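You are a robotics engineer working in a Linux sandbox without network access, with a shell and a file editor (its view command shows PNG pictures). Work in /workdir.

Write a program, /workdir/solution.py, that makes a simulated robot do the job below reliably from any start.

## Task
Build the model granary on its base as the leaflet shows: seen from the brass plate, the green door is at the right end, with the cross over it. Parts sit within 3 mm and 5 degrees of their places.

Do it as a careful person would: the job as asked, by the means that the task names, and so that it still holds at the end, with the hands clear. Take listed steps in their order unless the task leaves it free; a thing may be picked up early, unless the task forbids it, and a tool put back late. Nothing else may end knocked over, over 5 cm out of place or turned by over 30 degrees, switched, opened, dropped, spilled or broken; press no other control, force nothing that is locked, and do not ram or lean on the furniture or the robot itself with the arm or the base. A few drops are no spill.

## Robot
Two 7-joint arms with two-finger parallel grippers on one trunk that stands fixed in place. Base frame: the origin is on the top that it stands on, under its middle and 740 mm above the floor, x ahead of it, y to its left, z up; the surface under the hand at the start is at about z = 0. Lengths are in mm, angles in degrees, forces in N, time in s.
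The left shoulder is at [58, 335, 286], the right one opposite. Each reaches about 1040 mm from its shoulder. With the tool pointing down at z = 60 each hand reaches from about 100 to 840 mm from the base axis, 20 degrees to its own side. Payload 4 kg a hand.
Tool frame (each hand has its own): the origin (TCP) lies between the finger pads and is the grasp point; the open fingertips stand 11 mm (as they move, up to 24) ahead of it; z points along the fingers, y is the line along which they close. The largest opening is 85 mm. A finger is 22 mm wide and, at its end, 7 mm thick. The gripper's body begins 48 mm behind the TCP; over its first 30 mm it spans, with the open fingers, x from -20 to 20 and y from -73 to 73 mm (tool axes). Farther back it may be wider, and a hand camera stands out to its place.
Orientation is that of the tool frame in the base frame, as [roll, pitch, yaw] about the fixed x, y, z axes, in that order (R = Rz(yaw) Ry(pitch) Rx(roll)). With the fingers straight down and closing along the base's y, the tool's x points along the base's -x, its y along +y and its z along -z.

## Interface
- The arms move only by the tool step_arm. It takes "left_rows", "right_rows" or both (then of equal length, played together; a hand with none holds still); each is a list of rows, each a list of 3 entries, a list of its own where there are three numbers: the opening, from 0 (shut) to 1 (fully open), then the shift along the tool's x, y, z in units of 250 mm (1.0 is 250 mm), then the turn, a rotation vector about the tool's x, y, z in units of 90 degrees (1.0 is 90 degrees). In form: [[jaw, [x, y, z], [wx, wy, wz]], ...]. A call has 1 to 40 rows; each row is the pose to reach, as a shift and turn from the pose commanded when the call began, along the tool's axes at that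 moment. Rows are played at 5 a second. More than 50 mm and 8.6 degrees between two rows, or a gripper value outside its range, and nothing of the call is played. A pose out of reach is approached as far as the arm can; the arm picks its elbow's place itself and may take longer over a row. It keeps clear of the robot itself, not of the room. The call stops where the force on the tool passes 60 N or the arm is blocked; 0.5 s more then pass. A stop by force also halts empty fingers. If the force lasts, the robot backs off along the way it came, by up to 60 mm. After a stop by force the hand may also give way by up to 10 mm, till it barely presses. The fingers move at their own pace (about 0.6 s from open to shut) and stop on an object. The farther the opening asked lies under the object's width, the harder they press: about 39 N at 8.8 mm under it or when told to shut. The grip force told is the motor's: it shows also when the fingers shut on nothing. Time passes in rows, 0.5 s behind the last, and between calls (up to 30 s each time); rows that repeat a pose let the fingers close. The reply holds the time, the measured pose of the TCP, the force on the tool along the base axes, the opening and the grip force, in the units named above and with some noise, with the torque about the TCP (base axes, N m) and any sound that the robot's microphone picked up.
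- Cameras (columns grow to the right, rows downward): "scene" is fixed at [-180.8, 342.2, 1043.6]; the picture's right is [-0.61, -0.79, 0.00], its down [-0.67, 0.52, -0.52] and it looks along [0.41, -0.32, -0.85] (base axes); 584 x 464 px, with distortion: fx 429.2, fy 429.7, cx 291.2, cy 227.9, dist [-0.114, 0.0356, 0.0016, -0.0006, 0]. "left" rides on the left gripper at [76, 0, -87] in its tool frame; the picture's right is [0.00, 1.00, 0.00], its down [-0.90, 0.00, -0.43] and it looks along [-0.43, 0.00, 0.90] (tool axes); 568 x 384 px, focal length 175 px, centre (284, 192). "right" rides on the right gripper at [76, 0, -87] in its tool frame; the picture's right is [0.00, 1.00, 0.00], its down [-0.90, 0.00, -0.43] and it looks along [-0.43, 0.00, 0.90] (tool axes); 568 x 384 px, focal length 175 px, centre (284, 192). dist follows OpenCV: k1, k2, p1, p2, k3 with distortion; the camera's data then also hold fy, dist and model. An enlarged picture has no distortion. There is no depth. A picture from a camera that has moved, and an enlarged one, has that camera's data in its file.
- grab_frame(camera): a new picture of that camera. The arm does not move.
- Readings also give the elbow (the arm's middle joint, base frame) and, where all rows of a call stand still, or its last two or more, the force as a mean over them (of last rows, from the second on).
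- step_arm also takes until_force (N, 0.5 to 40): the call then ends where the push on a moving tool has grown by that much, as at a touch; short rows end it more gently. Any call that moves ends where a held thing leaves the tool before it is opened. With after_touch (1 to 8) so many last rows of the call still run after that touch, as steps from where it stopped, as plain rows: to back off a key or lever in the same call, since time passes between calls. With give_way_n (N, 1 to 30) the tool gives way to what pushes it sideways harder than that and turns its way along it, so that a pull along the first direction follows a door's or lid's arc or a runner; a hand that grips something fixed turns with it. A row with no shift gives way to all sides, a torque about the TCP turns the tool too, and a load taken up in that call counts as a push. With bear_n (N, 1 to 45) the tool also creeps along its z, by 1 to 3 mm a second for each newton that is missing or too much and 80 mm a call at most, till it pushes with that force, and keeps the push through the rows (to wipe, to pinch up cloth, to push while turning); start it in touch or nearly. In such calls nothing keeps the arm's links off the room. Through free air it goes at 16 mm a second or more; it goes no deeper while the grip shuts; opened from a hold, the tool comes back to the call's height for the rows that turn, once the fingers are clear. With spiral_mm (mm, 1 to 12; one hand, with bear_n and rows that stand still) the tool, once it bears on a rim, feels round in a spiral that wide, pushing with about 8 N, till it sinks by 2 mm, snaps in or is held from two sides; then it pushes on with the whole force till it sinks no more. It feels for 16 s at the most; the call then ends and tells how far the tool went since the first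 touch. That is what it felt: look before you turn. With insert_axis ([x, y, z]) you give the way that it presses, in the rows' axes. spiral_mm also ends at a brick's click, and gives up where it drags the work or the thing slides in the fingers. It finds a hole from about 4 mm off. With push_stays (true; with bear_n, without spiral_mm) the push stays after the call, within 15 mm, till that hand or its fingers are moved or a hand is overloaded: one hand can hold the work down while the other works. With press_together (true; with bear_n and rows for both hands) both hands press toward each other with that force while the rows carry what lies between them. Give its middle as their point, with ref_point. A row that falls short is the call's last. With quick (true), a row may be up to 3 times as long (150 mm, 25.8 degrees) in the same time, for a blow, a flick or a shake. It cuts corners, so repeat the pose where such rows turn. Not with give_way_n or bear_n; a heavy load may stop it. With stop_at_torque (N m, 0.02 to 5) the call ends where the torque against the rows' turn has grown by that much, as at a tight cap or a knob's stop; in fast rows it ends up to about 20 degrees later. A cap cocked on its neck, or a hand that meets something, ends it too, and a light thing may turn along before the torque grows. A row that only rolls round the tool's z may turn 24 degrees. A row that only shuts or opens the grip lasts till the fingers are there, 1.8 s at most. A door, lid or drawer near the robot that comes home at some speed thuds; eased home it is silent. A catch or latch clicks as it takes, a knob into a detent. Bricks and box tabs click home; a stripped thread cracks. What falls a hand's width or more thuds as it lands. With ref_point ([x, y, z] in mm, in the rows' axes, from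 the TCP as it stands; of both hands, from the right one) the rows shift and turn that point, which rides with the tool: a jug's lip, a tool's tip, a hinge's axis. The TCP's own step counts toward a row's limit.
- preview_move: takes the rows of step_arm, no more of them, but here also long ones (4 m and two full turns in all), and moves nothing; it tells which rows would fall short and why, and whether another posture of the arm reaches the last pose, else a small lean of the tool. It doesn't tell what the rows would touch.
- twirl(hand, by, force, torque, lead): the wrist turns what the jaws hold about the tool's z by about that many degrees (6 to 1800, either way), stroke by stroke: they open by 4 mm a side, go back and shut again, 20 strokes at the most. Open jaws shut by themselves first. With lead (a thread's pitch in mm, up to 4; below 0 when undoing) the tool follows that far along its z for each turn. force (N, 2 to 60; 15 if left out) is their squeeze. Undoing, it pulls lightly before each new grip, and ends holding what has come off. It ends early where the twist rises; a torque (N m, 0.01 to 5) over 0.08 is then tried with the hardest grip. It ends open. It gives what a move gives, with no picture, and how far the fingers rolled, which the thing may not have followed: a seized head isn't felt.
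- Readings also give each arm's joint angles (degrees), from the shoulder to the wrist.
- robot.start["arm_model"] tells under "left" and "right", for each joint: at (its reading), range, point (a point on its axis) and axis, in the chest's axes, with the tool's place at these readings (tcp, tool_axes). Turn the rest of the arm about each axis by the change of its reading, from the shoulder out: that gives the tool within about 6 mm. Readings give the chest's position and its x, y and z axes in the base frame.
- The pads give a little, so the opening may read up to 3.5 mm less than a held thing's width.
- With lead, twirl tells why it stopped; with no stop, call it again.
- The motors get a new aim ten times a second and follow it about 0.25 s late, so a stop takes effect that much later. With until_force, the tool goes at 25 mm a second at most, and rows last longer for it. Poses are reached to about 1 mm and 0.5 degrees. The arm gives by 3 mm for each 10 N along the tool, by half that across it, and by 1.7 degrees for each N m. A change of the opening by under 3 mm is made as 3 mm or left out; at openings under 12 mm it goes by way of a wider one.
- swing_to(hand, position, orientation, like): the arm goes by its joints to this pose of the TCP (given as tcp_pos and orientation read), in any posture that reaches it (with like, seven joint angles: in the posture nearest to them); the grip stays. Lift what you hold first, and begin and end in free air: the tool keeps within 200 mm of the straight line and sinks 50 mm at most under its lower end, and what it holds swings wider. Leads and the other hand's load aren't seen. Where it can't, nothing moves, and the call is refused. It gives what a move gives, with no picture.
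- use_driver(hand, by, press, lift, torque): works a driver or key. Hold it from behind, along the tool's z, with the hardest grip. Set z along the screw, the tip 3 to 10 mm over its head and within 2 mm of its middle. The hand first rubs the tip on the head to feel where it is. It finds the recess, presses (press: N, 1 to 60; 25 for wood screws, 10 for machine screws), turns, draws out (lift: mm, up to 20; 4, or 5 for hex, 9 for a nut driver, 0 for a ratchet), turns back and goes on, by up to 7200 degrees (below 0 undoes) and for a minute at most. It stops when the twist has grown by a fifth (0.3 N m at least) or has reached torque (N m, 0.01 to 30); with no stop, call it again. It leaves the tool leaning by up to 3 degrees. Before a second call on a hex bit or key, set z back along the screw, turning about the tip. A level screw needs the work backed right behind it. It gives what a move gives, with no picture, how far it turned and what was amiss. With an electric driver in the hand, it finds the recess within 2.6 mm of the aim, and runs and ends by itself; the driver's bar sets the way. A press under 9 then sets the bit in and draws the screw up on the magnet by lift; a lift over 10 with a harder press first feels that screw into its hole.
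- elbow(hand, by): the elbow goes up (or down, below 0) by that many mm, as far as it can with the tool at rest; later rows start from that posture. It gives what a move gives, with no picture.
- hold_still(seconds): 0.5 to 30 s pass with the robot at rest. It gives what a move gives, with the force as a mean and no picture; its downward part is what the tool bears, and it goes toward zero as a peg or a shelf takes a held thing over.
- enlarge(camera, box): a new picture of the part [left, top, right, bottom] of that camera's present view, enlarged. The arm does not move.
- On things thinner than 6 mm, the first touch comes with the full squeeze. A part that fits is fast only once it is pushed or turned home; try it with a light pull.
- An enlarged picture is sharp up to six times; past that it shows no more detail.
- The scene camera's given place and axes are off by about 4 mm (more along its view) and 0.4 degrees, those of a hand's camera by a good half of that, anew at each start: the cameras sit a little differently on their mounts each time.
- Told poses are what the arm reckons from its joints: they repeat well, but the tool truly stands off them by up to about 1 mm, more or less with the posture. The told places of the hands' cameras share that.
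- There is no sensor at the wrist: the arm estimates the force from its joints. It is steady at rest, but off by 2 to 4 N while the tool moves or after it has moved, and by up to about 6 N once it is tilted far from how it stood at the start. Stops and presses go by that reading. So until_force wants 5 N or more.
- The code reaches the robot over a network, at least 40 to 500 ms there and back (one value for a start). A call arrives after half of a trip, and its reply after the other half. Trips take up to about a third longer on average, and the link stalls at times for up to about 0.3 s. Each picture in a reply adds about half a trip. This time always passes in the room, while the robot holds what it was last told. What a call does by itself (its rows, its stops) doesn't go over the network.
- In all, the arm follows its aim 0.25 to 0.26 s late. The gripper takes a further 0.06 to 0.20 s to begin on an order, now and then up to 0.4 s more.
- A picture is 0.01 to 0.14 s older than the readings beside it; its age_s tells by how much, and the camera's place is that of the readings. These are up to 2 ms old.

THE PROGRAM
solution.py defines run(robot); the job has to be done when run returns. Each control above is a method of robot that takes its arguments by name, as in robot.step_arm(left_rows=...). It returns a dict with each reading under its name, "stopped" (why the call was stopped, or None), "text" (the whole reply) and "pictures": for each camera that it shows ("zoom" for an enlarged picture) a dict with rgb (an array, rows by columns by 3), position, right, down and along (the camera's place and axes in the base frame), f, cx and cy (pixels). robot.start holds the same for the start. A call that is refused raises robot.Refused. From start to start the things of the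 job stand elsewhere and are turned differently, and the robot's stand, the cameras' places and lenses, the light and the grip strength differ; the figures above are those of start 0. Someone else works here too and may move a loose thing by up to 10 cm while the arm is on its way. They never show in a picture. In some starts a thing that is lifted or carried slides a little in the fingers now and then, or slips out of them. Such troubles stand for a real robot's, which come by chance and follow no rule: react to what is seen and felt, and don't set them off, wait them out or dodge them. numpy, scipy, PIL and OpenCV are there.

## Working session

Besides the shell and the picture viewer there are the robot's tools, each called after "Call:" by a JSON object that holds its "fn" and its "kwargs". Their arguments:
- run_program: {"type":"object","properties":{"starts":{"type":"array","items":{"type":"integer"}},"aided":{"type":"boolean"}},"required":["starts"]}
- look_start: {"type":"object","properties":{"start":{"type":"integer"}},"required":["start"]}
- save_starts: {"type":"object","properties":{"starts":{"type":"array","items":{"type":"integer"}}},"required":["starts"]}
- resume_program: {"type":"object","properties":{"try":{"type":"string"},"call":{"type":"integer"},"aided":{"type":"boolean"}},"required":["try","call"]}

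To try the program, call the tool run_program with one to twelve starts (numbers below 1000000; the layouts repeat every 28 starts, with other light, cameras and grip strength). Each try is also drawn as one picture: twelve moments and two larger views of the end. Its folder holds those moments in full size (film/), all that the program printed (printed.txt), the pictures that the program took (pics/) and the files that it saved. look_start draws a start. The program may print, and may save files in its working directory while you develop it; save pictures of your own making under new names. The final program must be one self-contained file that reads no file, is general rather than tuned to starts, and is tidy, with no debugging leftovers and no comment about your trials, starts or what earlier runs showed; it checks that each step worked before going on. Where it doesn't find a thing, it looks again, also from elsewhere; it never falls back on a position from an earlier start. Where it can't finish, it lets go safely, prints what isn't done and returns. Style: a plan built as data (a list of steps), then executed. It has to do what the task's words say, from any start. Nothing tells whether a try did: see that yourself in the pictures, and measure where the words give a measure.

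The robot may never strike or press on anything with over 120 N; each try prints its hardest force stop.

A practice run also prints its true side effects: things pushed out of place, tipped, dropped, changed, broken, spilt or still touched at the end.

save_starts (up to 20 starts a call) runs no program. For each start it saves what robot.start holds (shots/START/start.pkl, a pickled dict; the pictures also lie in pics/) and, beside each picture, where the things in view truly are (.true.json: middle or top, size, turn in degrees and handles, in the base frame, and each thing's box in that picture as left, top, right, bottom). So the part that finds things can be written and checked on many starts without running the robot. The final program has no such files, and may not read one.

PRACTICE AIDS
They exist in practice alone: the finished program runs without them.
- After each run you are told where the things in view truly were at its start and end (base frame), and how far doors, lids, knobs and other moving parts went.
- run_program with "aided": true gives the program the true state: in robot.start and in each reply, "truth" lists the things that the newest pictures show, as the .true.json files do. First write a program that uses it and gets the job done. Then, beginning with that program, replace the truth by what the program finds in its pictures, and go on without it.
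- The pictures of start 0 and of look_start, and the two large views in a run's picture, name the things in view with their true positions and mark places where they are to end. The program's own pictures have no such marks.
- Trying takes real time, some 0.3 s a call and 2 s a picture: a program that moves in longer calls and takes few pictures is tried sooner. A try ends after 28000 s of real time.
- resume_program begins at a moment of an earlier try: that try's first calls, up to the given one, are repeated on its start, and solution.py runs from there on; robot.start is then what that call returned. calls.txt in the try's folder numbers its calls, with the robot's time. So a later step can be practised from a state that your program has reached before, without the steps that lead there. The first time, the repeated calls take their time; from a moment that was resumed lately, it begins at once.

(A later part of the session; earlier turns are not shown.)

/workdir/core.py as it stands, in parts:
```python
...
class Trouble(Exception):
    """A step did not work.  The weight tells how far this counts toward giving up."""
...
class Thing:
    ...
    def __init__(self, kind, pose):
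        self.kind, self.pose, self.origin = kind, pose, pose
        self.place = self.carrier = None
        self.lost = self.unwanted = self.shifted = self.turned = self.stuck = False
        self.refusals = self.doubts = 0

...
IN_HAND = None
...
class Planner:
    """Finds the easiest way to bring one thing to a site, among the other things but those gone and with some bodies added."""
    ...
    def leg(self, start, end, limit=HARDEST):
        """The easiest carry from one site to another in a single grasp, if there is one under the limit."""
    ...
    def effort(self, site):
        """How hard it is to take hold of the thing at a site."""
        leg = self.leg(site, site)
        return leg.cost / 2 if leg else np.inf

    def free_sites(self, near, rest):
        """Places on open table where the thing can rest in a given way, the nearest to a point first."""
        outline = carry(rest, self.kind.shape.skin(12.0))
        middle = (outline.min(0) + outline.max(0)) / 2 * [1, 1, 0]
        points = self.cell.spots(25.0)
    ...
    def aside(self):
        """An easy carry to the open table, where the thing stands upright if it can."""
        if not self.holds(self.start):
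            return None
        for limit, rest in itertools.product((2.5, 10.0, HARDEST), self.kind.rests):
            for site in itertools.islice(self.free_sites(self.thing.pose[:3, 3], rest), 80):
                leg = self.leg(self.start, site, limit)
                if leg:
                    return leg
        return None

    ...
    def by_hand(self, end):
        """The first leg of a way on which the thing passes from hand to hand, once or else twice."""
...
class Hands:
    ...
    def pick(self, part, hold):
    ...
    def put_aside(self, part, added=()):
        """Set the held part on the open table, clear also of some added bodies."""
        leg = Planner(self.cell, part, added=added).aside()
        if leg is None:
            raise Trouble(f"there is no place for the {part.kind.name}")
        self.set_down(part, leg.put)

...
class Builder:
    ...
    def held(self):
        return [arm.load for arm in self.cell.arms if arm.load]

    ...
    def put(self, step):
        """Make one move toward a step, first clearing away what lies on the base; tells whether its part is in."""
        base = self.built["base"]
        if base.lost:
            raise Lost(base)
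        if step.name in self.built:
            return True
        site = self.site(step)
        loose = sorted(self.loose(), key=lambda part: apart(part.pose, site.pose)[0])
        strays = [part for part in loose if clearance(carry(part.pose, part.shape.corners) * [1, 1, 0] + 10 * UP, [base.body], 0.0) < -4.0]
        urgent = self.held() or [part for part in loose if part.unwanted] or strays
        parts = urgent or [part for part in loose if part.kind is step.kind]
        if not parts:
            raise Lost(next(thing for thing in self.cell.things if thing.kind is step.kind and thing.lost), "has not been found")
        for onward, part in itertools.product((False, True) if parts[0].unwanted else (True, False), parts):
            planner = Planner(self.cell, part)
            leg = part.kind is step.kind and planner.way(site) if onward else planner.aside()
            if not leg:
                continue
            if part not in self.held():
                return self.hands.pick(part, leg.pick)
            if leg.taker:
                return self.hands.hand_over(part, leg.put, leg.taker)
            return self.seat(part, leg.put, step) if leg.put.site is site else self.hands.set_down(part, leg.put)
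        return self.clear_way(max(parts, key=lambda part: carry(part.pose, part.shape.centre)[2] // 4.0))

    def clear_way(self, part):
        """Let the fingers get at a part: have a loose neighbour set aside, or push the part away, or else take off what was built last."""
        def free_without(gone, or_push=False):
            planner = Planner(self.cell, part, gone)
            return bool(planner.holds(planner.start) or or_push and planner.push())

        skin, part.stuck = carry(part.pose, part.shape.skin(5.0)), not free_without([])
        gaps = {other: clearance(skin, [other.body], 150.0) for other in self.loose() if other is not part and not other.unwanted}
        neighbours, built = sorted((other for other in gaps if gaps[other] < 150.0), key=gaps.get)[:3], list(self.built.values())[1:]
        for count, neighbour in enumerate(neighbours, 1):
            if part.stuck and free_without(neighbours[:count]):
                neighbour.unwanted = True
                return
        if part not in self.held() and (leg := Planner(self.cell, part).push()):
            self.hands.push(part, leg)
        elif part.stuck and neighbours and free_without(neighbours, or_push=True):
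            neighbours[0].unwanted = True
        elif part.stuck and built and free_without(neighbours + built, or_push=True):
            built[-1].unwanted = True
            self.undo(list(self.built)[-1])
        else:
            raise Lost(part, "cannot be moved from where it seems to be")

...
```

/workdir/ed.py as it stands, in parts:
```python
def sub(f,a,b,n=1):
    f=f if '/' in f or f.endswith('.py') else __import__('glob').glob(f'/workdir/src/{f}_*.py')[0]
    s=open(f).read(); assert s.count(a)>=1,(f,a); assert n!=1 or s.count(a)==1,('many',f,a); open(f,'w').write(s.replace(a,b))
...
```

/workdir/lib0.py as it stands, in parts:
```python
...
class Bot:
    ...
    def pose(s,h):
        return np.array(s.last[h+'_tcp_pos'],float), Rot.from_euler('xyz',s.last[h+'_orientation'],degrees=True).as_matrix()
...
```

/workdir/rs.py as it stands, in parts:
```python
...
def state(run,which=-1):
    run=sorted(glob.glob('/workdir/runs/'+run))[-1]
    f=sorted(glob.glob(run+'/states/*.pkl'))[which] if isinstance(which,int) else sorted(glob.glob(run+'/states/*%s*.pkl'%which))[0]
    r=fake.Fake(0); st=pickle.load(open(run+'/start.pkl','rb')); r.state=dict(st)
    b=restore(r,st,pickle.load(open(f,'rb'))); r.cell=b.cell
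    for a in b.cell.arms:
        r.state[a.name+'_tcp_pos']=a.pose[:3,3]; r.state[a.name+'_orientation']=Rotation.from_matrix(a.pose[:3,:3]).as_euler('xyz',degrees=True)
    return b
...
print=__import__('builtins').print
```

```bash
cd /workdir && export OMP_NUM_THREADS=1 && cat > /tmp/e.py <<'E'
from ed import *
sub('i','''        """An easy carry to the open table, where the thing stands upright if it can."""''','''        """An easy carry to the open table, where the thing stands upright if it can; if it is held so that there is none, a change of hands."""''')
sub('i','''                if leg:
                    return leg
        return None

    def by_table(''','''                if leg:
                    return leg
        site = next(self.free_sites(self.thing.pose[:3, 3], self.kind.rests[0]), None)
        return self.by_hand(site) if site and self.start is IN_HAND else None

    def by_table(''')
sub('k','''        if leg is None:
            raise Trouble(f"there is no place''','''        if leg is None or leg.taker:
            raise Trouble(f"there is no place''')
sub('c','self.refusals = self.doubts = 0','self.refusals = self.doubts = self.attempts = 0')
sub('l','''            if part not in self.held():
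                return self.hands.pick(part, leg.pick)
            if leg.taker:''','''            if part not in self.held():
                return self.attempt(part, leg) if leg.put.site is site else self.hands.pick(part, leg.pick)
            if leg.taker:''')
sub('l','''    def clear_way(self, part):''','''    def attempt(self, part, leg):
        """Take a part to carry it straight to its place; after two such carries have come to nothing, have another hold chosen there."""
        part.attempts += 1
        if part.attempts % 3:
            self.hands.pick(part, leg.pick)
        else:
            leg.put.arm.shunned.append(leg.put.tool)

    def clear_way(self, part):''')
E
PYTHONPATH=. python3 /tmp/e.py && sh build.sh && cat > t123.py <<'E'
from rs import *
import time
b=state('056_start54','1151_pillar'); c=b.cell
part=b.held()[0]; P=Planner(c,part); l=P.aside(); print(l.cost,l.taker.arm.name)
E
python3 t123.py; cat /tmp/s2.py; cat e15.py; cat res.py; cat inj2.py; cat e10.py
```

```text
6.168133226311426 left
STEPS=1
def run(robot):
    "go on with the work from the saved state, for a few steps"
    global PLAN
    b=resumed(robot); PLAN=PLAN[:b.done+STEPS]
    try: b.work()
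    except Trouble as e: print('STOP',e)
    except Exception: print('CRASH'); log(traceback.format_exc())
    keep(b,'end'); _print('built',len(b.built)-1,'t %.0f'%NOW[0],' | '.join(SUMMARY)[-600:])
STEPS=1
"res.py RUN CALL tail.py : solution.py that goes on from a saved state (for resume_program)"
import sys,glob,pickle,zlib,base64,cv2
run='/workdir/runs/'+sys.argv[1]; st=pickle.load(open(run+'/start.pkl','rb')); st.pop('truth',None)
for p in st['pictures'].values(): p['rgb']=cv2.imencode('.jpg',p['rgb'])[1]
S=pickle.load(open(sorted(glob.glob(run+'/states/%04d_*'%int(sys.argv[2])))[0],'rb'))
blob=base64.b64encode(zlib.compress(pickle.dumps((st,S))))
open('/workdir/solution.py','w').write(open('/workdir/core.py').read()+open('/workdir/devlog.py').read()+'''
def resumed(robot):
    st,S=pickle.loads(zlib.decompress(base64.b64decode(%r)))
    for p in st['pictures'].values(): p['rgb']=cv2.imdecode(p['rgb'],-1)
    pickle.dump(st,open('start.pkl','wb'))
    return restore(Spy(robot),st,S)
'''%blob+''.join(open(f).read() for f in sys.argv[3:]))

# ---- dev only: forced drops
import random, hashlib
CHANCE = dict(pillar=0, capstone=0, floor=.15, wall=.15, roof=.15, cross=.3, pinnacle=.4, **{"door gable": .15, "plain gable": .15})
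class Dropper:
    def __init__(s, r):
        s.r, s.start, s.Refused, s.left = r, r.start, r.Refused, {}
        s.dice = random.Random(hashlib.md5(r.start['pictures']['scene']['rgb'][::50, ::50].tobytes()).hexdigest()); s.done = set()
        def picked(h, r_, part, hold):
            s.left[hold.arm.name] = None
            if id(part) not in s.done and s.dice.random() < CHANCE[part.kind.name]: s.left[hold.arm.name] = s.dice.uniform(5, 420)
            s.done.add(id(part))
        wrap_method(Hands, 'pick', None, picked)
    def __getattr__(s, n): return getattr(s.r, n)
    def step_arm(s, **k):
        for arm in ARMS:
            rows = k.get(arm.name + '_rows')
            if rows and arm.load and s.left.get(arm.name) and len(k) == 1:
                way = np.cumsum(np.linalg.norm(np.diff([[0, 0, 0]] + [r[1] for r in rows], axis=0), axis=1)) * 250
                if way[-1] < s.left[arm.name]: s.left[arm.name] -= way[-1]; continue
                n = int(np.searchsorted(way, s.left[arm.name])); s.left[arm.name] = None; wide = min(1, (arm.width + 7) / 85)
                rows = rows[:n + 2]; log('   FORCED DROP')
                s.r.step_arm(**{arm.name + '_rows': rows[:n] + [[wide, *r[1:]] for r in rows[n:] + rows[-1:]]}); CALLS[0] += 1
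                rep = s.r.step_arm(**{arm.name + '_rows': [[rows[0][0], [0, 0, 0], [0, 0, 0]]]})
                if rep[arm.name + '_gripper_width'] < arm.width - 3: rep['stopped'] = 'the held thing left the tool'
                else: rep['stopped'] = 'caught again'
                return rep
        return s.r.step_arm(**k)
_plain = run
def run(robot): _plain(Dropper(robot))
_run = run
def run(robot):
    robot=Spy(robot); pickle.dump(robot.start,open('start.pkl','wb')); B=[]
    wrap_method(Builder,'survey',lambda b,s: B.append(b),lambda b,r,s: log('missing',[t.kind.name for t in b.cell.things if t.lost],[offset(np.eye(4),a.mount) for a in b.cell.arms]))
    try: _run(robot)
    except Exception: print('CRASH'); log(traceback.format_exc())
    keep(B[0],'end'); _print('built',len(B[0].built)-1,'t %.0f'%NOW[0],' | '.join(dict.fromkeys(s.replace('slipped out of fingers','slip') for s in SUMMARY))[-600:])
```

```bash
cd /workdir && export OMP_NUM_THREADS=1 && (timeout 550 python3 sim.py 7 > /tmp/s7.txt 2>&1 &  timeout 550 python3 sim.py 13 > /tmp/s13.txt 2>&1; wait); tail -n 4 /tmp/s7.txt /tmp/s13.txt | cut -c1-400; python3 -m pyflakes core.py 2>&1 | head; wc core.py
```

```text
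==> /tmp/s7.txt <==
7 51s rrt3/0s

==> /tmp/s13.txt <==
13 57s rrt2/0s pin:l5/0
python3.13: No module named pyflakes
  2512  16502 138654 core.py
```

```bash
cd /workdir && cp core.py solution.py && cp core.py bak/final_057.py && tar czf bak/057.tgz src && python3 -c "import solution; print('ok')" && grep -n -i -E "start [0-9]|trial|debug|earlier run|TODO|open\(|pickle" solution.py | head
```

```text
ok
1154:            trial = Rotation.from_rotvec(2.0 * steps[0]) * spins, middles + shape.radius * steps[1]
1155:            score = scores(*trial)
1157:            spins, middles = Rotation.from_quat(np.where(better, trial[0].as_quat(), spins.as_quat())), np.where(better, trial[1], middles)
1811:                if all(self.in_the_open(hold, Body(self.kind.shape, poses[k])) for hold in (put, take)):
1815:    def in_the_open(self, hold, body):
```

Call:
{"fn": "run_program", "kwargs": {"starts": [125,126,127,128,129,130,131,132,133,134,135,136]}}

```text
start 125: the program ran to its end; ended at 1283 s after 1036 calls; force stops 0; side effects: none; picture: runs/057_start125/film.png
truly, at the start (base frame, mm): granary base middle [327.0, -119.0, 11.0], turned -75.0 degrees; granary pillar middle [311.0, 315.0, 39.0], turned 130.0 degrees; pillar capstone middle [175.0, 343.0, 6.0], turned -98.0 degrees; granary pillar middle [334.0, 161.0, 12.0], turned -93.0 degrees; pillar capstone middle [28.0, 137.0, 6.0], turned -114.0 degrees; granary pillar middle [73.0, 70.0, 39.0], turned -154.0 degrees; pillar capstone middle [177.0, 261.0, 6.0], turned -83.0 degrees; granary pillar middle [454.0, -126.0, 39.0], turned 164.0 degrees; pillar capstone middle [33.0, 217.0, 6.0], turned 132.0 degrees; granary pillar middle [188.0, -191.0, 39.0], turned 115.0 degrees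; pillar capstone middle [274.0, 376.0, 6.0], turned -104.0 degrees; granary pillar middle [135.0, -84.0, 39.0], turned -46.0 degrees; pillar capstone middle [366.0, 441.0, 6.0], turned -85.0 degrees; granary floor middle [213.0, -439.0, 19.0], turned 18.0 degrees; door gable middle [457.0, -328.0, 59.0], turned 89.0 degrees; plain gable middle [456.0, -384.0, 59.0], turned -91.0 degrees
truly, at the end (base frame, mm): granary base middle [327.0, -119.0, 11.0], turned -75.0 degrees; granary pillar middle [376.0, -186.0, 50.0], turned -74.0 degrees; pillar capstone middle [355.0, -111.0, 73.0], turned -111.0 degrees; granary pillar middle [355.0, -111.0, 50.0], turned 15.0 degrees; granary pillar middle [320.0, -202.0, 50.0], turned -166.0 degrees; pillar capstone middle [334.0, -35.0, 73.0], turned -69.0 degrees; granary pillar middle [335.0, -36.0, 50.0], turned -74.0 degrees; granary pillar middle [299.0, -127.0, 50.0], turned 105.0 degrees; pillar capstone middle [319.0, -202.0, 73.0], turned -41.0 degrees; granary pillar middle [279.0, -52.0, 50.0], turned -164.0 degrees; pillar capstone middle [377.0, -186.0, 73.0], turned 125.0 degrees; granary floor middle [328.0, -118.0, 97.0], turned 105.0 degrees; door gable middle [355.0, -218.0, 133.0], turned -75.0 degrees; plain gable middle [301.0, -18.0, 133.0], turned 105.0 degrees; roof cross middle [355.0, -219.0, 227.0], turned 105.0 degrees; roof pinnacle middle [301.0, -18.0, 224.0], turned 105.0 degrees
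pillar 3: the pillar slipped out of the fingers
capstone 2: the capstone slipped out of the fingers
The granary is built.

start 126: the program ran to its end; ended at 1150 s after 858 calls; force stops 0; side effects: none; picture: runs/057_start126/film.png
truly, at the start (base frame, mm): granary base middle [310.0, -311.0, 11.0], turned 14.0 degrees; granary pillar middle [376.0, -58.0, 39.0], turned -74.0 degrees; pillar capstone middle [207.0, -127.0, 6.0], turned 96.0 degrees; granary pillar middle [531.0, -157.0, 39.0], turned -76.0 degrees; pillar capstone middle [80.0, 110.0, 6.0], turned -108.0 degrees; granary pillar middle [274.0, -127.0, 39.0], turned -122.0 degrees; pillar capstone middle [152.0, 181.0, 6.0], turned -84.0 degrees; granary pillar middle [346.0, 46.0, 39.0], turned 173.0 degrees; pillar capstone middle [323.0, 256.0, 6.0], turned 64.0 degrees; granary pillar middle [27.0, -106.0, 39.0], turned 5.0 degrees; pillar capstone middle [419.0, 265.0, 6.0], turned 71.0 degrees; granary pillar middle [421.0, -108.0, 39.0], turned 109.0 degrees; pillar capstone middle [341.0, 111.0, 6.0], turned 117.0 degrees; granary floor middle [239.0, -612.0, 19.0], turned 73.0 degrees; door gable middle [478.0, -458.0, 59.0], turned 80.0 degrees; plain gable middle [468.0, -514.0, 59.0], turned -100.0 degrees
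truly, at the end (base frame, mm): granary base middle [310.0, -311.0, 11.0], turned 14.0 degrees; granary pillar middle [304.0, -282.0, 50.0], turned -167.0 degrees; pillar capstone middle [241.0, -356.0, 73.0], turned 36.0 degrees; granary pillar middle [317.0, -338.0, 50.0], turned -76.0 degrees; granary pillar middle [242.0, -356.0, 50.0], turned -166.0 degrees; pillar capstone middle [304.0, -282.0, 73.0], turned 5.0 degrees; granary pillar middle [393.0, -320.0, 50.0], turned 104.0 degrees; pillar capstone middle [392.0, -320.0, 73.0], turned -101.0 degrees; granary pillar middle [379.0, -264.0, 50.0], turned -75.0 degrees; pillar capstone middle [378.0, -264.0, 73.0], turned -170.0 degrees; granary pillar middle [228.0, -300.0, 50.0], turned 103.0 degrees; pillar capstone middle [228.0, -301.0, 73.0], turned 27.0 degrees; granary floor middle [311.0, -311.0, 97.0], turned -166.0 degrees; door gable middle [413.0, -287.0, 133.0], turned 14.0 degrees; plain gable middle [210.0, -335.0, 133.0], turned -166.0 degrees; roof cross middle [412.0, -287.0, 227.0], turned 14.0 degrees
pillar 6: the right arm finds no way to [ 392. -261.   98.]
The granary is built.

start 127: the program ran to its end; ended at 1187 s after 995 calls; force stops 0; side effects: none; picture: runs/057_start127/film.png
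truly, at the start (base frame, mm): granary base middle [334.0, 31.0, 11.0], turned -95.0 degrees; granary pillar middle [537.0, 62.0, 39.0], turned 29.0 degrees; pillar capstone middle [576.0, 461.0, 6.0], turned -15.0 degrees; granary pillar middle [299.0, 607.0, 39.0], turned 129.0 degrees; pillar capstone middle [546.0, 559.0, 6.0], turned 47.0 degrees; granary pillar middle [501.0, -32.0, 39.0], turned -147.0 degrees; pillar capstone middle [232.0, 410.0, 6.0], turned 65.0 degrees; granary pillar middle [167.0, 32.0, 39.0], turned -48.0 degrees; granary pillar middle [413.0, 290.0, 39.0], turned -74.0 degrees; pillar capstone middle [247.0, 495.0, 6.0], turned 47.0 degrees; granary pillar middle [148.0, 365.0, 39.0], turned 136.0 degrees; pillar capstone middle [302.0, 405.0, 6.0], turned 159.0 degrees; granary floor middle [145.0, -174.0, 19.0], turned -180.0 degrees; door gable middle [403.0, -205.0, 59.0], turned 85.0 degrees; plain gable middle [397.0, -261.0, 59.0], turned -95.0 degrees; roof cross middle [316.0, -168.0, 30.0], turned 158.0 degrees
truly, at the end (base frame, mm): granary base middle [334.0, 31.0, 11.0], turned -95.0 degrees; granary pillar middle [370.0, 107.0, 50.0], turned 176.0 degrees; pillar capstone middle [299.0, -43.0, 73.0], turned -79.0 degrees; granary pillar middle [357.0, -48.0, 50.0], turned 175.0 degrees; pillar capstone middle [357.0, -48.0, 73.0], turned -65.0 degrees; granary pillar middle [306.0, 34.0, 50.0], turned 85.0 degrees; granary pillar middle [364.0, 29.0, 50.0], turned 175.0 degrees; pillar capstone middle [363.0, 30.0, 73.0], turned -33.0 degrees; granary pillar middle [299.0, -44.0, 50.0], turned -5.0 degrees; pillar capstone middle [307.0, 34.0, 73.0], turned -105.0 degrees; granary floor middle [335.0, 31.0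, 97.0], turned 85.0 degrees; door gable middle [327.0, -73.0, 133.0], turned -94.0 degrees; roof cross middle [327.0, -73.0, 227.0], turned -95.0 degrees; roof pinnacle middle [342.0, 134.0, 224.0], turned -94.0 degrees; granary roof middle [335.0, 31.0, 178.0], turned -94.0 degrees
pillar 5: the pillar slipped out of the fingers
capstone 2: the capstone slipped out of the fingers
capstone 2: the capstone is not where it was
The granary is built.

start 128: the program ran to its end; ended at 1179 s after 992 calls; force stops 0; side effects: none; picture: runs/057_start128/film.png
truly, at the start (base frame, mm): granary base middle [355.0, -201.0, 11.0], turned -82.0 degrees; granary pillar middle [146.0, 91.0, 39.0], turned -72.0 degrees; pillar capstone middle [371.0, 310.0, 6.0], turned -65.0 degrees; granary pillar middle [369.0, 61.0, 39.0], turned 63.0 degrees; pillar capstone middle [128.0, 212.0, 6.0], turned -170.0 degrees; granary pillar middle [189.0, 130.0, 39.0], turned 99.0 degrees; pillar capstone middle [268.0, 337.0, 6.0], turned -75.0 degrees; granary pillar middle [475.0, 190.0, 39.0], turned 152.0 degrees; pillar capstone middle [203.0, 197.0, 6.0], turned -6.0 degrees; pillar capstone middle [109.0, -26.0, 6.0], turned 154.0 degrees; granary pillar middle [400.0, 143.0, 39.0], turned 14.0 degrees; pillar capstone middle [591.0, 259.0, 6.0], turned -114.0 degrees; granary floor middle [257.0, -486.0, 19.0], turned 31.0 degrees; door gable middle [469.0, -474.0, 59.0], turned 99.0 degrees; plain gable middle [477.0, -529.0, 59.0], turned -81.0 degrees; roof cross middle [535.0, -203.0, 30.0], turned 15.0 degrees
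truly, at the end (base frame, mm): granary base middle [355.0, -201.0, 11.0], turned -82.0 degrees; granary pillar middle [327.0, -206.0, 50.0], turned 8.0 degrees; pillar capstone middle [339.0, -283.0, 73.0], turned 141.0 degrees; granary pillar middle [373.0, -120.0, 50.0], turned -173.0 degrees; granary pillar middle [339.0, -283.0, 50.0], turned -82.0 degrees; pillar capstone middle [397.0, -275.0, 73.0], turned -20.0 degrees; granary pillar middle [396.0, -274.0, 50.0], turned 9.0 degrees; pillar capstone middle [372.0, -119.0, 73.0], turned 32.0 degrees; granary pillar middle [315.0, -129.0, 50.0], turned 98.0 degrees; granary pillar middle [385.0, -197.0, 50.0], turned -82.0 degrees; pillar capstone middle [385.0, -198.0, 73.0], turned 119.0 degrees; granary floor middle [356.0, -202.0, 97.0], turned 99.0 degrees; door gable middle [372.0, -305.0, 133.0], turned -81.0 degrees; plain gable middle [341.0, -99.0, 133.0], turned 99.0 degrees; roof cross middle [372.0, -305.0, 227.0], turned -81.0 degrees; roof pinnacle middle [342.0, -99.0, 224.0], turned -81.0 degrees
capstone 3: the capstone slipped out of the fingers
capstone 5: the capstone slipped out of the fingers
The granary is built.

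start 129: the program ran to its end; ended at 1141 s after 867 calls; force stops 0; side effects: none; picture: runs/057_start129/film.png
truly, at the start (base frame, mm): granary base middle [361.0, -216.0, 11.0], turned -84.0 degrees; granary pillar middle [491.0, -96.0, 39.0], turned 124.0 degrees; pillar capstone middle [529.0, 282.0, 6.0], turned 16.0 degrees; granary pillar middle [98.0, -48.0, 39.0], turned -21.0 degrees; pillar capstone middle [107.0, 245.0, 6.0], turned -139.0 degrees; granary pillar middle [503.0, -173.0, 39.0], turned 2.0 degrees; pillar capstone middle [364.0, 104.0, 6.0], turned -120.0 degrees; granary pillar middle [421.0, -28.0, 39.0], turned -150.0 degrees; pillar capstone middle [340.0, 173.0, 6.0], turned -157.0 degrees; granary pillar middle [154.0, 101.0, 39.0], turned -145.0 degrees; pillar capstone middle [234.0, 173.0, 6.0], turned -175.0 degrees; granary pillar middle [215.0, -212.0, 39.0], turned -160.0 degrees; pillar capstone middle [220.0, 260.0, 6.0], turned 125.0 degrees; granary floor middle [213.0, -518.0, 19.0], turned -74.0 degrees; door gable middle [483.0, -472.0, 59.0], turned 99.0 degrees; plain gable middle [491.0, -528.0, 59.0], turned -81.0 degrees
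truly, at the end (base frame, mm): granary base middle [361.0, -216.0, 11.0], turned -84.0 degrees; granary pillar middle [390.0, -212.0, 50.0], turned 6.0 degrees; pillar capstone middle [398.0, -290.0, 73.0], turned -99.0 degrees; granary pillar middle [341.0, -297.0, 50.0], turned 6.0 degrees; granary pillar middle [333.0, -218.0, 50.0], turned -84.0 degrees; pillar capstone middle [324.0, -142.0, 73.0], turned -70.0 degrees; granary pillar middle [381.0, -135.0, 50.0], turned 97.0 degrees; pillar capstone middle [382.0, -135.0, 73.0], turned 106.0 degrees; granary pillar middle [399.0, -290.0, 50.0], turned 96.0 degrees; pillar capstone middle [333.0, -218.0, 73.0], turned 57.0 degrees; granary pillar middle [324.0, -141.0, 50.0], turned -174.0 degrees; pillar capstone middle [389.0, -212.0, 73.0], turned 26.0 degrees; granary floor middle [361.0, -215.0, 97.0], turned -83.0 degrees; door gable middle [373.0, -318.0, 133.0], turned -83.0 degrees; roof cross middle [373.0, -319.0, 227.0], turned 97.0 degrees; roof pinnacle middle [349.0, -112.0, 224.0], turned 97.0 degrees
capstone 6: the capstone slipped out of the fingers
The granary is built.

start 130: the program ran to its end; ended at 1078 s after 900 calls; force stops 0; side effects: none; picture: runs/057_start130/film.png
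truly, at the start (base frame, mm): granary base middle [390.0, -277.0, 11.0], turned -169.0 degrees; granary pillar middle [248.0, 122.0, 39.0], turned -47.0 degrees; pillar capstone middle [74.0, 187.0, 6.0], turned 58.0 degrees; granary pillar middle [314.0, -147.0, 39.0], turned -105.0 degrees; pillar capstone middle [105.0, -225.0, 6.0], turned -103.0 degrees; granary pillar middle [369.0, -126.0, 39.0], turned 154.0 degrees; pillar capstone middle [287.0, 304.0, 6.0], turned -128.0 degrees; granary pillar middle [169.0, 134.0, 39.0], turned -128.0 degrees; pillar capstone middle [166.0, 20.0, 6.0], turned 178.0 degrees; granary pillar middle [400.0, -41.0, 39.0], turned 125.0 degrees; granary pillar middle [92.0, -1.0, 39.0], turned 4.0 degrees; pillar capstone middle [572.0, 199.0, 6.0], turned -30.0 degrees; granary floor middle [147.0, -599.0, 19.0], turned 112.0 degrees; door gable middle [436.0, -538.0, 59.0], turned 87.0 degrees; plain gable middle [434.0, -594.0, 59.0], turned -93.0 degrees; roof cross middle [417.0, -445.0, 30.0], turned 150.0 degrees
truly, at the end (base frame, mm): granary base middle [390.0, -277.0, 11.0], turned -169.0 degrees; granary pillar middle [308.0, -263.0, 50.0], turned -79.0 degrees; granary pillar middle [472.0, -291.0, 50.0], turned 11.0 degrees; granary pillar middle [461.0, -234.0, 50.0], turned -79.0 degrees; granary pillar middle [319.0, -320.0, 50.0], turned 11.0 degrees; granary pillar middle [384.0, -249.0, 50.0], turned -79.0 degrees; granary pillar middle [395.0, -305.0, 50.0], turned -79.0 degrees; pillar capstone middle [395.0, -305.0, 73.0], turned -154.0 degrees; granary floor middle [391.0, -277.0, 97.0], turned -169.0 degrees; door gable middle [288.0, -296.0, 133.0], turned -169.0 degrees; plain gable middle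 [493.0, -258.0, 133.0], turned 11.0 degrees; roof cross middle [288.0, -296.0, 227.0], turned -170.0 degrees; roof pinnacle middle [492.0, -258.0, 224.0], turned -169.0 degrees; slatted wall middle [383.0, -240.0, 124.0], turned 11.0 degrees; slatted wall middle [397.0, -314.0, 124.0], turned 11.0 degrees; granary roof middle [390.0, -277.0, 178.0], turned 11.0 degrees
capstone 1: the capstone is not where it was
The granary is built.

start 131: the program ran to its end; ended at 1128 s after 844 calls; force stops 1, the hardest at 60 N; side effects: none; picture: runs/057_start131/film.png
truly, at the start (base frame, mm): granary base middle [350.0, -137.0, 11.0], turned -176.0 degrees; granary pillar middle [243.0, 285.0, 39.0], turned 179.0 degrees; pillar capstone middle [384.0, 252.0, 6.0], turned -101.0 degrees; granary pillar middle [354.0, 57.0, 39.0], turned 66.0 degrees; pillar capstone middle [329.0, 400.0, 6.0], turned -118.0 degrees; granary pillar middle [115.0, 171.0, 39.0], turned -90.0 degrees; pillar capstone middle [390.0, 172.0, 6.0], turned -19.0 degrees; granary pillar middle [443.0, 313.0, 39.0], turned -11.0 degrees; pillar capstone middle [65.0, 244.0, 6.0], turned -166.0 degrees; granary pillar middle [392.0, 0.0, 39.0], turned -89.0 degrees; pillar capstone middle [472.0, 383.0, 6.0], turned -147.0 degrees; granary pillar middle [141.0, 217.0, 39.0], turned -26.0 degrees; pillar capstone middle [560.0, 344.0, 6.0], turned -83.0 degrees; granary floor middle [135.0, -522.0, 19.0], turned -93.0 degrees; door gable middle [413.0, -416.0, 59.0], turned 86.0 degrees; plain gable middle [409.0, -472.0, 59.0], turned -94.0 degrees
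truly, at the end (base frame, mm): granary base middle [350.0, -137.0, 11.0], turned -176.0 degrees; pillar capstone middle [429.0, -160.0, 73.0], turned -171.0 degrees; granary pillar middle [430.0, -161.0, 50.0], turned 94.0 degrees; pillar capstone middle [269.0, -113.0, 73.0], turned 50.0 degrees; pillar capstone middle [426.0, -103.0, 73.0], turned -60.0 degrees; granary pillar middle [274.0, -172.0, 50.0], turned 4.0 degrees; granary pillar middle [425.0, -103.0, 50.0], turned 94.0 degrees; pillar capstone middle [275.0, -171.0, 73.0], turned 174.0 degrees; granary pillar middle [351.0, -166.0, 50.0], turned 3.0 degrees; pillar capstone middle [351.0, -166.0, 73.0], turned -126.0 degrees; granary floor middle [349.0, -138.0, 97.0], turned 4.0 degrees; door gable middle [245.0, -145.0, 133.0], turned -176.0 degrees; plain gable middle [453.0, -130.0, 133.0], turned 4.0 degrees; roof cross middle [246.0, -145.0, 227.0], turned -176.0 degrees; roof pinnacle middle [454.0, -130.0, 224.0], turned -176.0 degrees; slatted wall middle [351.0, -175.0, 124.0], turned 4.0 degrees
The granary is built.

start 132: the program ran to its end; ended at 1210 s after 921 calls; force stops 0; side effects: none; picture: runs/057_start132/film.png
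truly, at the start (base frame, mm): granary base middle [272.0, -241.0, 11.0], turned -98.0 degrees; granary pillar middle [121.0, -91.0, 39.0], turned -70.0 degrees; pillar capstone middle [322.0, 174.0, 6.0], turned 137.0 degrees; granary pillar middle [463.0, -181.0, 39.0], turned 84.0 degrees; pillar capstone middle [329.0, 284.0, 6.0], turned -166.0 degrees; granary pillar middle [188.0, 179.0, 39.0], turned 118.0 degrees; pillar capstone middle [327.0, -54.0, 6.0], turned 64.0 degrees; granary pillar middle [380.0, 159.0, 39.0], turned -63.0 degrees; pillar capstone middle [359.0, 14.0, 6.0], turned -5.0 degrees; granary pillar middle [132.0, 246.0, 39.0], turned 82.0 degrees; pillar capstone middle [357.0, 84.0, 6.0], turned -47.0 degrees; granary pillar middle [398.0, -225.0, 39.0], turned -175.0 degrees; pillar capstone middle [408.0, 252.0, 6.0], turned -96.0 degrees; granary floor middle [8.0, -519.0, 19.0], turned 91.0 degrees; door gable middle [296.0, -555.0, 59.0], turned 64.0 degrees; plain gable middle [271.0, -605.0, 59.0], turned -116.0 degrees
truly, at the end (base frame, mm): granary base middle [272.0, -241.0, 11.0], turned -98.0 degrees; granary pillar middle [255.0, -160.0, 50.0], turned -8.0 degrees; pillar capstone middle [302.0, -246.0, 73.0], turned 25.0 degrees; granary pillar middle [244.0, -237.0, 50.0], turned 82.0 degrees; pillar capstone middle [290.0, -324.0, 73.0], turned 8.0 degrees; granary pillar middle [233.0, -314.0, 50.0], turned 173.0 degrees; pillar capstone middle [256.0, -160.0, 73.0], turned 102.0 degrees; granary pillar middle [302.0, -245.0, 50.0], turned 172.0 degrees; pillar capstone middle [312.0, -168.0, 73.0], turned -105.0 degrees; granary pillar middle [290.0, -323.0, 50.0], turned 82.0 degrees; pillar capstone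 middle [244.0, -238.0, 73.0], turned -86.0 degrees; granary pillar middle [313.0, -168.0, 50.0], turned 172.0 degrees; pillar capstone middle [234.0, -314.0, 73.0], turned -12.0 degrees; granary floor middle [274.0, -243.0, 97.0], turned -98.0 degrees; door gable middle [259.0, -346.0, 133.0], turned -98.0 degrees; plain gable middle [289.0, -140.0, 133.0], turned 82.0 degrees
back wall: the wall does not go in
back wall: the wall does not go in
The granary is built.

start 133: the program ran to its end; ended at 1287 s after 875 calls; force stops 0; side effects: none; picture: runs/057_start133/film.png
truly, at the start (base frame, mm): granary base middle [183.0, 64.0, 11.0], turned -79.0 degrees; granary pillar middle [151.0, 289.0, 39.0], turned -69.0 degrees; pillar capstone middle [175.0, 380.0, 6.0], turned -174.0 degrees; granary pillar middle [235.0, 436.0, 39.0], turned 78.0 degrees; pillar capstone middle [138.0, 549.0, 6.0], turned -118.0 degrees; granary pillar middle [381.0, 382.0, 39.0], turned -176.0 degrees; pillar capstone middle [530.0, 495.0, 6.0], turned 167.0 degrees; granary pillar middle [446.0, 86.0, 39.0], turned 129.0 degrees; pillar capstone middle [323.0, 502.0, 6.0], turned -100.0 degrees; granary pillar middle [296.0, 417.0, 39.0], turned -44.0 degrees; pillar capstone middle [392.0, 460.0, 6.0], turned -128.0 degrees; granary pillar middle [473.0, 157.0, 39.0], turned 118.0 degrees; pillar capstone middle [387.0, 204.0, 6.0], turned -86.0 degrees; granary floor middle [176.0, -162.0, 19.0], turned 175.0 degrees; door gable middle [384.0, -229.0, 59.0], turned 89.0 degrees; plain gable middle [384.0, -285.0, 59.0], turned -91.0 degrees
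truly, at the end (base frame, mm): granary base middle [183.0, 64.0, 11.0], turned -79.0 degrees; granary pillar middle [212.0, 70.0, 50.0], turned -78.0 degrees; pillar capstone middle [228.0, -7.0, 73.0], turned 133.0 degrees; granary pillar middle [196.0, 146.0, 50.0], turned -168.0 degrees; pillar capstone middle [211.0, 71.0, 73.0], turned 136.0 degrees; granary pillar middle [171.0, -18.0, 50.0], turned -169.0 degrees; pillar capstone middle [155.0, 58.0, 73.0], turned -73.0 degrees; granary pillar middle [155.0, 58.0, 50.0], turned 12.0 degrees; pillar capstone middle [196.0, 145.0, 73.0], turned 15.0 degrees; door gable middle [205.0, -37.0, 133.0], turned -79.0 degrees; roof cross middle [204.0, -37.0, 227.0], turned 101.0 degrees; roof pinnacle middle [164.0, 167.0, 224.0], turned 101.0 degrees; granary roof middle [184.0, 65.0, 178.0], turned 101.0 degrees
roof: the roof is not where it was
The granary is built.

start 134: the program ran to its end; ended at 1059 s after 906 calls; force stops 0; side effects: none; picture: runs/057_start134/film.png
truly, at the start (base frame, mm): granary base middle [469.0, -212.0, 11.0], turned -24.0 degrees; granary pillar middle [317.0, -54.0, 39.0], turned -75.0 degrees; pillar capstone middle [76.0, -218.0, 6.0], turned 158.0 degrees; granary pillar middle [130.0, 175.0, 39.0], turned -156.0 degrees; pillar capstone middle [182.0, -293.0, 6.0], turned -82.0 degrees; granary pillar middle [158.0, 114.0, 39.0], turned 136.0 degrees; granary pillar middle [115.0, 47.0, 39.0], turned 71.0 degrees; pillar capstone middle [137.0, -155.0, 6.0], turned -98.0 degrees; granary pillar middle [521.0, -91.0, 39.0], turned 126.0 degrees; pillar capstone middle [251.0, 10.0, 6.0], turned 40.0 degrees; granary pillar middle [312.0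, -313.0, 39.0], turned -24.0 degrees; pillar capstone middle [100.0, -21.0, 6.0], turned -168.0 degrees; granary floor middle [642.0, -449.0, 19.0], turned 23.0 degrees; door gable middle [737.0, -247.0, 59.0], turned 149.0 degrees; plain gable middle [785.0, -276.0, 59.0], turned -31.0 degrees; roof cross middle [516.0, -32.0, 30.0], turned -159.0 degrees
truly, at the end (base frame, mm): granary base middle [469.0, -212.0, 11.0], turned -24.0 degrees; granary pillar middle [457.0, -238.0, 50.0], turned -113.0 degrees; pillar capstone middle [385.0, -206.0, 73.0], turned -74.0 degrees; granary pillar middle [528.0, -270.0, 50.0], turned 66.0 degrees; pillar capstone middle [456.0, -238.0, 73.0], turned -153.0 degrees; granary pillar middle [409.0, -153.0, 50.0], turned 66.0 degrees; granary pillar middle [386.0, -206.0, 50.0], turned 67.0 degrees; pillar capstone middle [527.0, -270.0, 73.0], turned -162.0 degrees; granary floor middle [470.0, -212.0, 97.0], turned -24.0 degrees; door gable middle [565.0, -254.0, 133.0], turned -23.0 degrees; plain gable middle [374.0, -170.0, 133.0], turned 156.0 degrees; roof cross middle [564.0, -253.0, 227.0], turned 156.0 degrees; roof pinnacle middle [374.0, -169.0, 224.0], turned 156.0 degrees; slatted wall middle [454.0, -246.0, 124.0], turned 156.0 degrees; slatted wall middle [485.0, -177.0, 124.0], turned 156.0 degrees; granary roof middle [469.0, -211.0, 178.0], turned -24.0 degrees
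front wall: the wall sits askew
The granary is built.

start 135: the program ran to its end; ended at 1420 s after 970 calls; force stops 0; side effects: none; picture: runs/057_start135/film.png
truly, at the start (base frame, mm): granary base middle [346.0, -220.0, 11.0], turned -82.0 degrees; granary pillar middle [160.0, 87.0, 10.0], turned 5.0 degrees; pillar capstone middle [372.0, 39.0, 6.0], turned 69.0 degrees; granary pillar middle [153.0, 195.0, 39.0], turned 113.0 degrees; pillar capstone middle [229.0, 229.0, 6.0], turned 64.0 degrees; granary pillar middle [458.0, -239.0, 39.0], turned -5.0 degrees; pillar capstone middle [195.0, 329.0, 6.0], turned -46.0 degrees; granary pillar middle [369.0, 139.0, 39.0], turned -5.0 degrees; pillar capstone middle [403.0, 337.0, 6.0], turned -67.0 degrees; granary pillar middle [181.0, -278.0, 39.0], turned -47.0 degrees; pillar capstone middle [324.0, 233.0, 6.0], turned -86.0 degrees; granary pillar middle [567.0, 255.0, 39.0], turned -52.0 degrees; pillar capstone middle [80.0, -84.0, 6.0], turned -83.0 degrees; granary floor middle [122.0, -518.0, 19.0], turned -159.0 degrees; door gable middle [456.0, -513.0, 59.0], turned 83.0 degrees; plain gable middle [449.0, -568.0, 59.0], turned -97.0 degrees
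truly, at the end (base frame, mm): granary base middle [346.0, -220.0, 11.0], turned -82.0 degrees; granary pillar middle [319.0, -224.0, 50.0], turned 98.0 degrees; pillar capstone middle [308.0, -146.0, 73.0], turned -6.0 degrees; granary pillar middle [329.0, -302.0, 50.0], turned -83.0 degrees; granary pillar middle [308.0, -146.0, 50.0], turned -172.0 degrees; granary pillar middle [376.0, -216.0, 50.0], turned -82.0 degrees; pillar capstone middle [329.0, -302.0, 73.0], turned 150.0 degrees; pillar capstone middle [319.0, -224.0, 73.0], turned -64.0 degrees; granary pillar middle [386.0, -293.0, 50.0], turned 8.0 degrees; granary floor middle [347.0, -220.0, 97.0], turned 98.0 degrees; door gable middle [361.0, -323.0, 133.0], turned -82.0 degrees; plain gable middle [333.0, -117.0, 133.0], turned 98.0 degrees; roof cross middle [361.0, -323.0, 227.0], turned -82.0 degrees; roof pinnacle middle [333.0, -117.0, 224.0], turned -82.0 degrees; slatted wall middle [309.0, -225.0, 124.0], turned 98.0 degrees; granary roof middle [347.0, -220.0, 178.0], turned 98.0 degrees
floor: the floor slipped out of the fingers
The granary is built.

start 136: the program ran to its end; ended at 1467 s after 1042 calls; force stops 0; side effects: none; picture: runs/057_start136/film.png
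truly, at the start (base frame, mm): granary base middle [579.0, 47.0, 11.0], turned -4.0 degrees; granary pillar middle [216.0, -56.0, 39.0], turned 104.0 degrees; pillar capstone middle [237.0, -221.0, 6.0], turned 138.0 degrees; granary pillar middle [89.0, -4.0, 39.0], turned -124.0 degrees; pillar capstone middle [243.0, 314.0, 6.0], turned -23.0 degrees; granary pillar middle [492.0, -127.0, 39.0], turned 28.0 degrees; pillar capstone middle [103.0, -165.0, 6.0], turned -155.0 degrees; granary pillar middle [549.0, -75.0, 39.0], turned -163.0 degrees; pillar capstone middle [388.0, -145.0, 6.0], turned 69.0 degrees; granary pillar middle [370.0, -208.0, 39.0], turned 45.0 degrees; pillar capstone middle [197.0, 11.0, 6.0], turned -131.0 degrees; granary pillar middle [510.0, 166.0, 39.0], turned -113.0 degrees; pillar capstone middle [355.0, 94.0, 6.0], turned -179.0 degrees; granary floor middle [775.0, -201.0, 19.0], turned 78.0 degrees; door gable middle [836.0, 84.0, 59.0], turned 177.0 degrees; plain gable middle [892.0, 80.0, 59.0], turned -3.0 degrees
truly, at the end (base frame, mm): granary base middle [579.0, 47.0, 11.0], turned -4.0 degrees; granary pillar middle [655.0, 13.0, 50.0], turned 85.0 degrees; pillar capstone middle [655.0, 13.0, 73.0], turned -2.0 degrees; granary pillar middle [659.0, 70.0, 50.0], turned -4.0 degrees; granary pillar middle [578.0, 18.0, 50.0], turned -4.0 degrees; granary pillar middle [500.0, 24.0, 50.0], turned 86.0 degrees; pillar capstone middle [500.0, 23.0, 73.0], turned 172.0 degrees; granary pillar middle [582.0, 76.0, 50.0], turned 176.0 degrees; pillar capstone middle [577.0, 18.0, 73.0], turned -15.0 degrees; granary pillar middle [504.0, 81.0, 50.0], turned 86.0 degrees; pillar capstone middle [504.0, 81.0, 73.0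], turned -127.0 degrees; granary floor middle [580.0, 47.0, 97.0], turned -4.0 degrees; door gable middle [684.0, 38.0, 133.0], turned -4.0 degrees; plain gable middle [476.0, 54.0, 133.0], turned 175.0 degrees; roof cross middle [684.0, 38.0, 227.0], turned 176.0 degrees; roof pinnacle middle [477.0, 55.0, 224.0], turned 175.0 degrees
capstone 1: the capstone is not where it was
The granary is built.
```

```bash
cd /workdir && cat fin.py && python3 fin.py '057*' && ls runs/057_start132 && ls runs/057_start132/film | head -30 && grep -n -i -E "stop" runs/057_start131/calls.txt | head
```

```text
"montage of the ends of tries: fin.py GLOB"
import sys, glob
from PIL import Image, ImageDraw
runs=sorted(glob.glob('runs/'+sys.argv[1]))
for part in range(0,len(runs),4):
    M=Image.new('RGB',(3*520,4*350))
    for r,run in enumerate(runs[part:part+4]):
        pics=sorted([p for p in glob.glob(run+'/pics/*') if p.endswith(('png','jpg'))], key=lambda p:int(p.split('/')[-1].split('_')[0]))
        for c,p in enumerate([sorted(glob.glob(run+'/film/*.png'))[-1]]+pics[-2:]):
            M.paste(Image.open(p).convert('RGB').resize((520,350)),(520*c,350*r))
        ImageDraw.Draw(M).text((4,350*r+4),run[-3:],fill='yellow')
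    M.save('v/fin%d.png'%(part//4))
calls.txt
film
film.png
pics
printed.txt
solution.py
00_0s.png
01_42s.png
02_76s.png
03_147s.png
04_212s.png
05_293s.png
06_404s.png
07_557s.png
08_761s.png
09_891s.png
10_1045s.png
11_1210s.png
```

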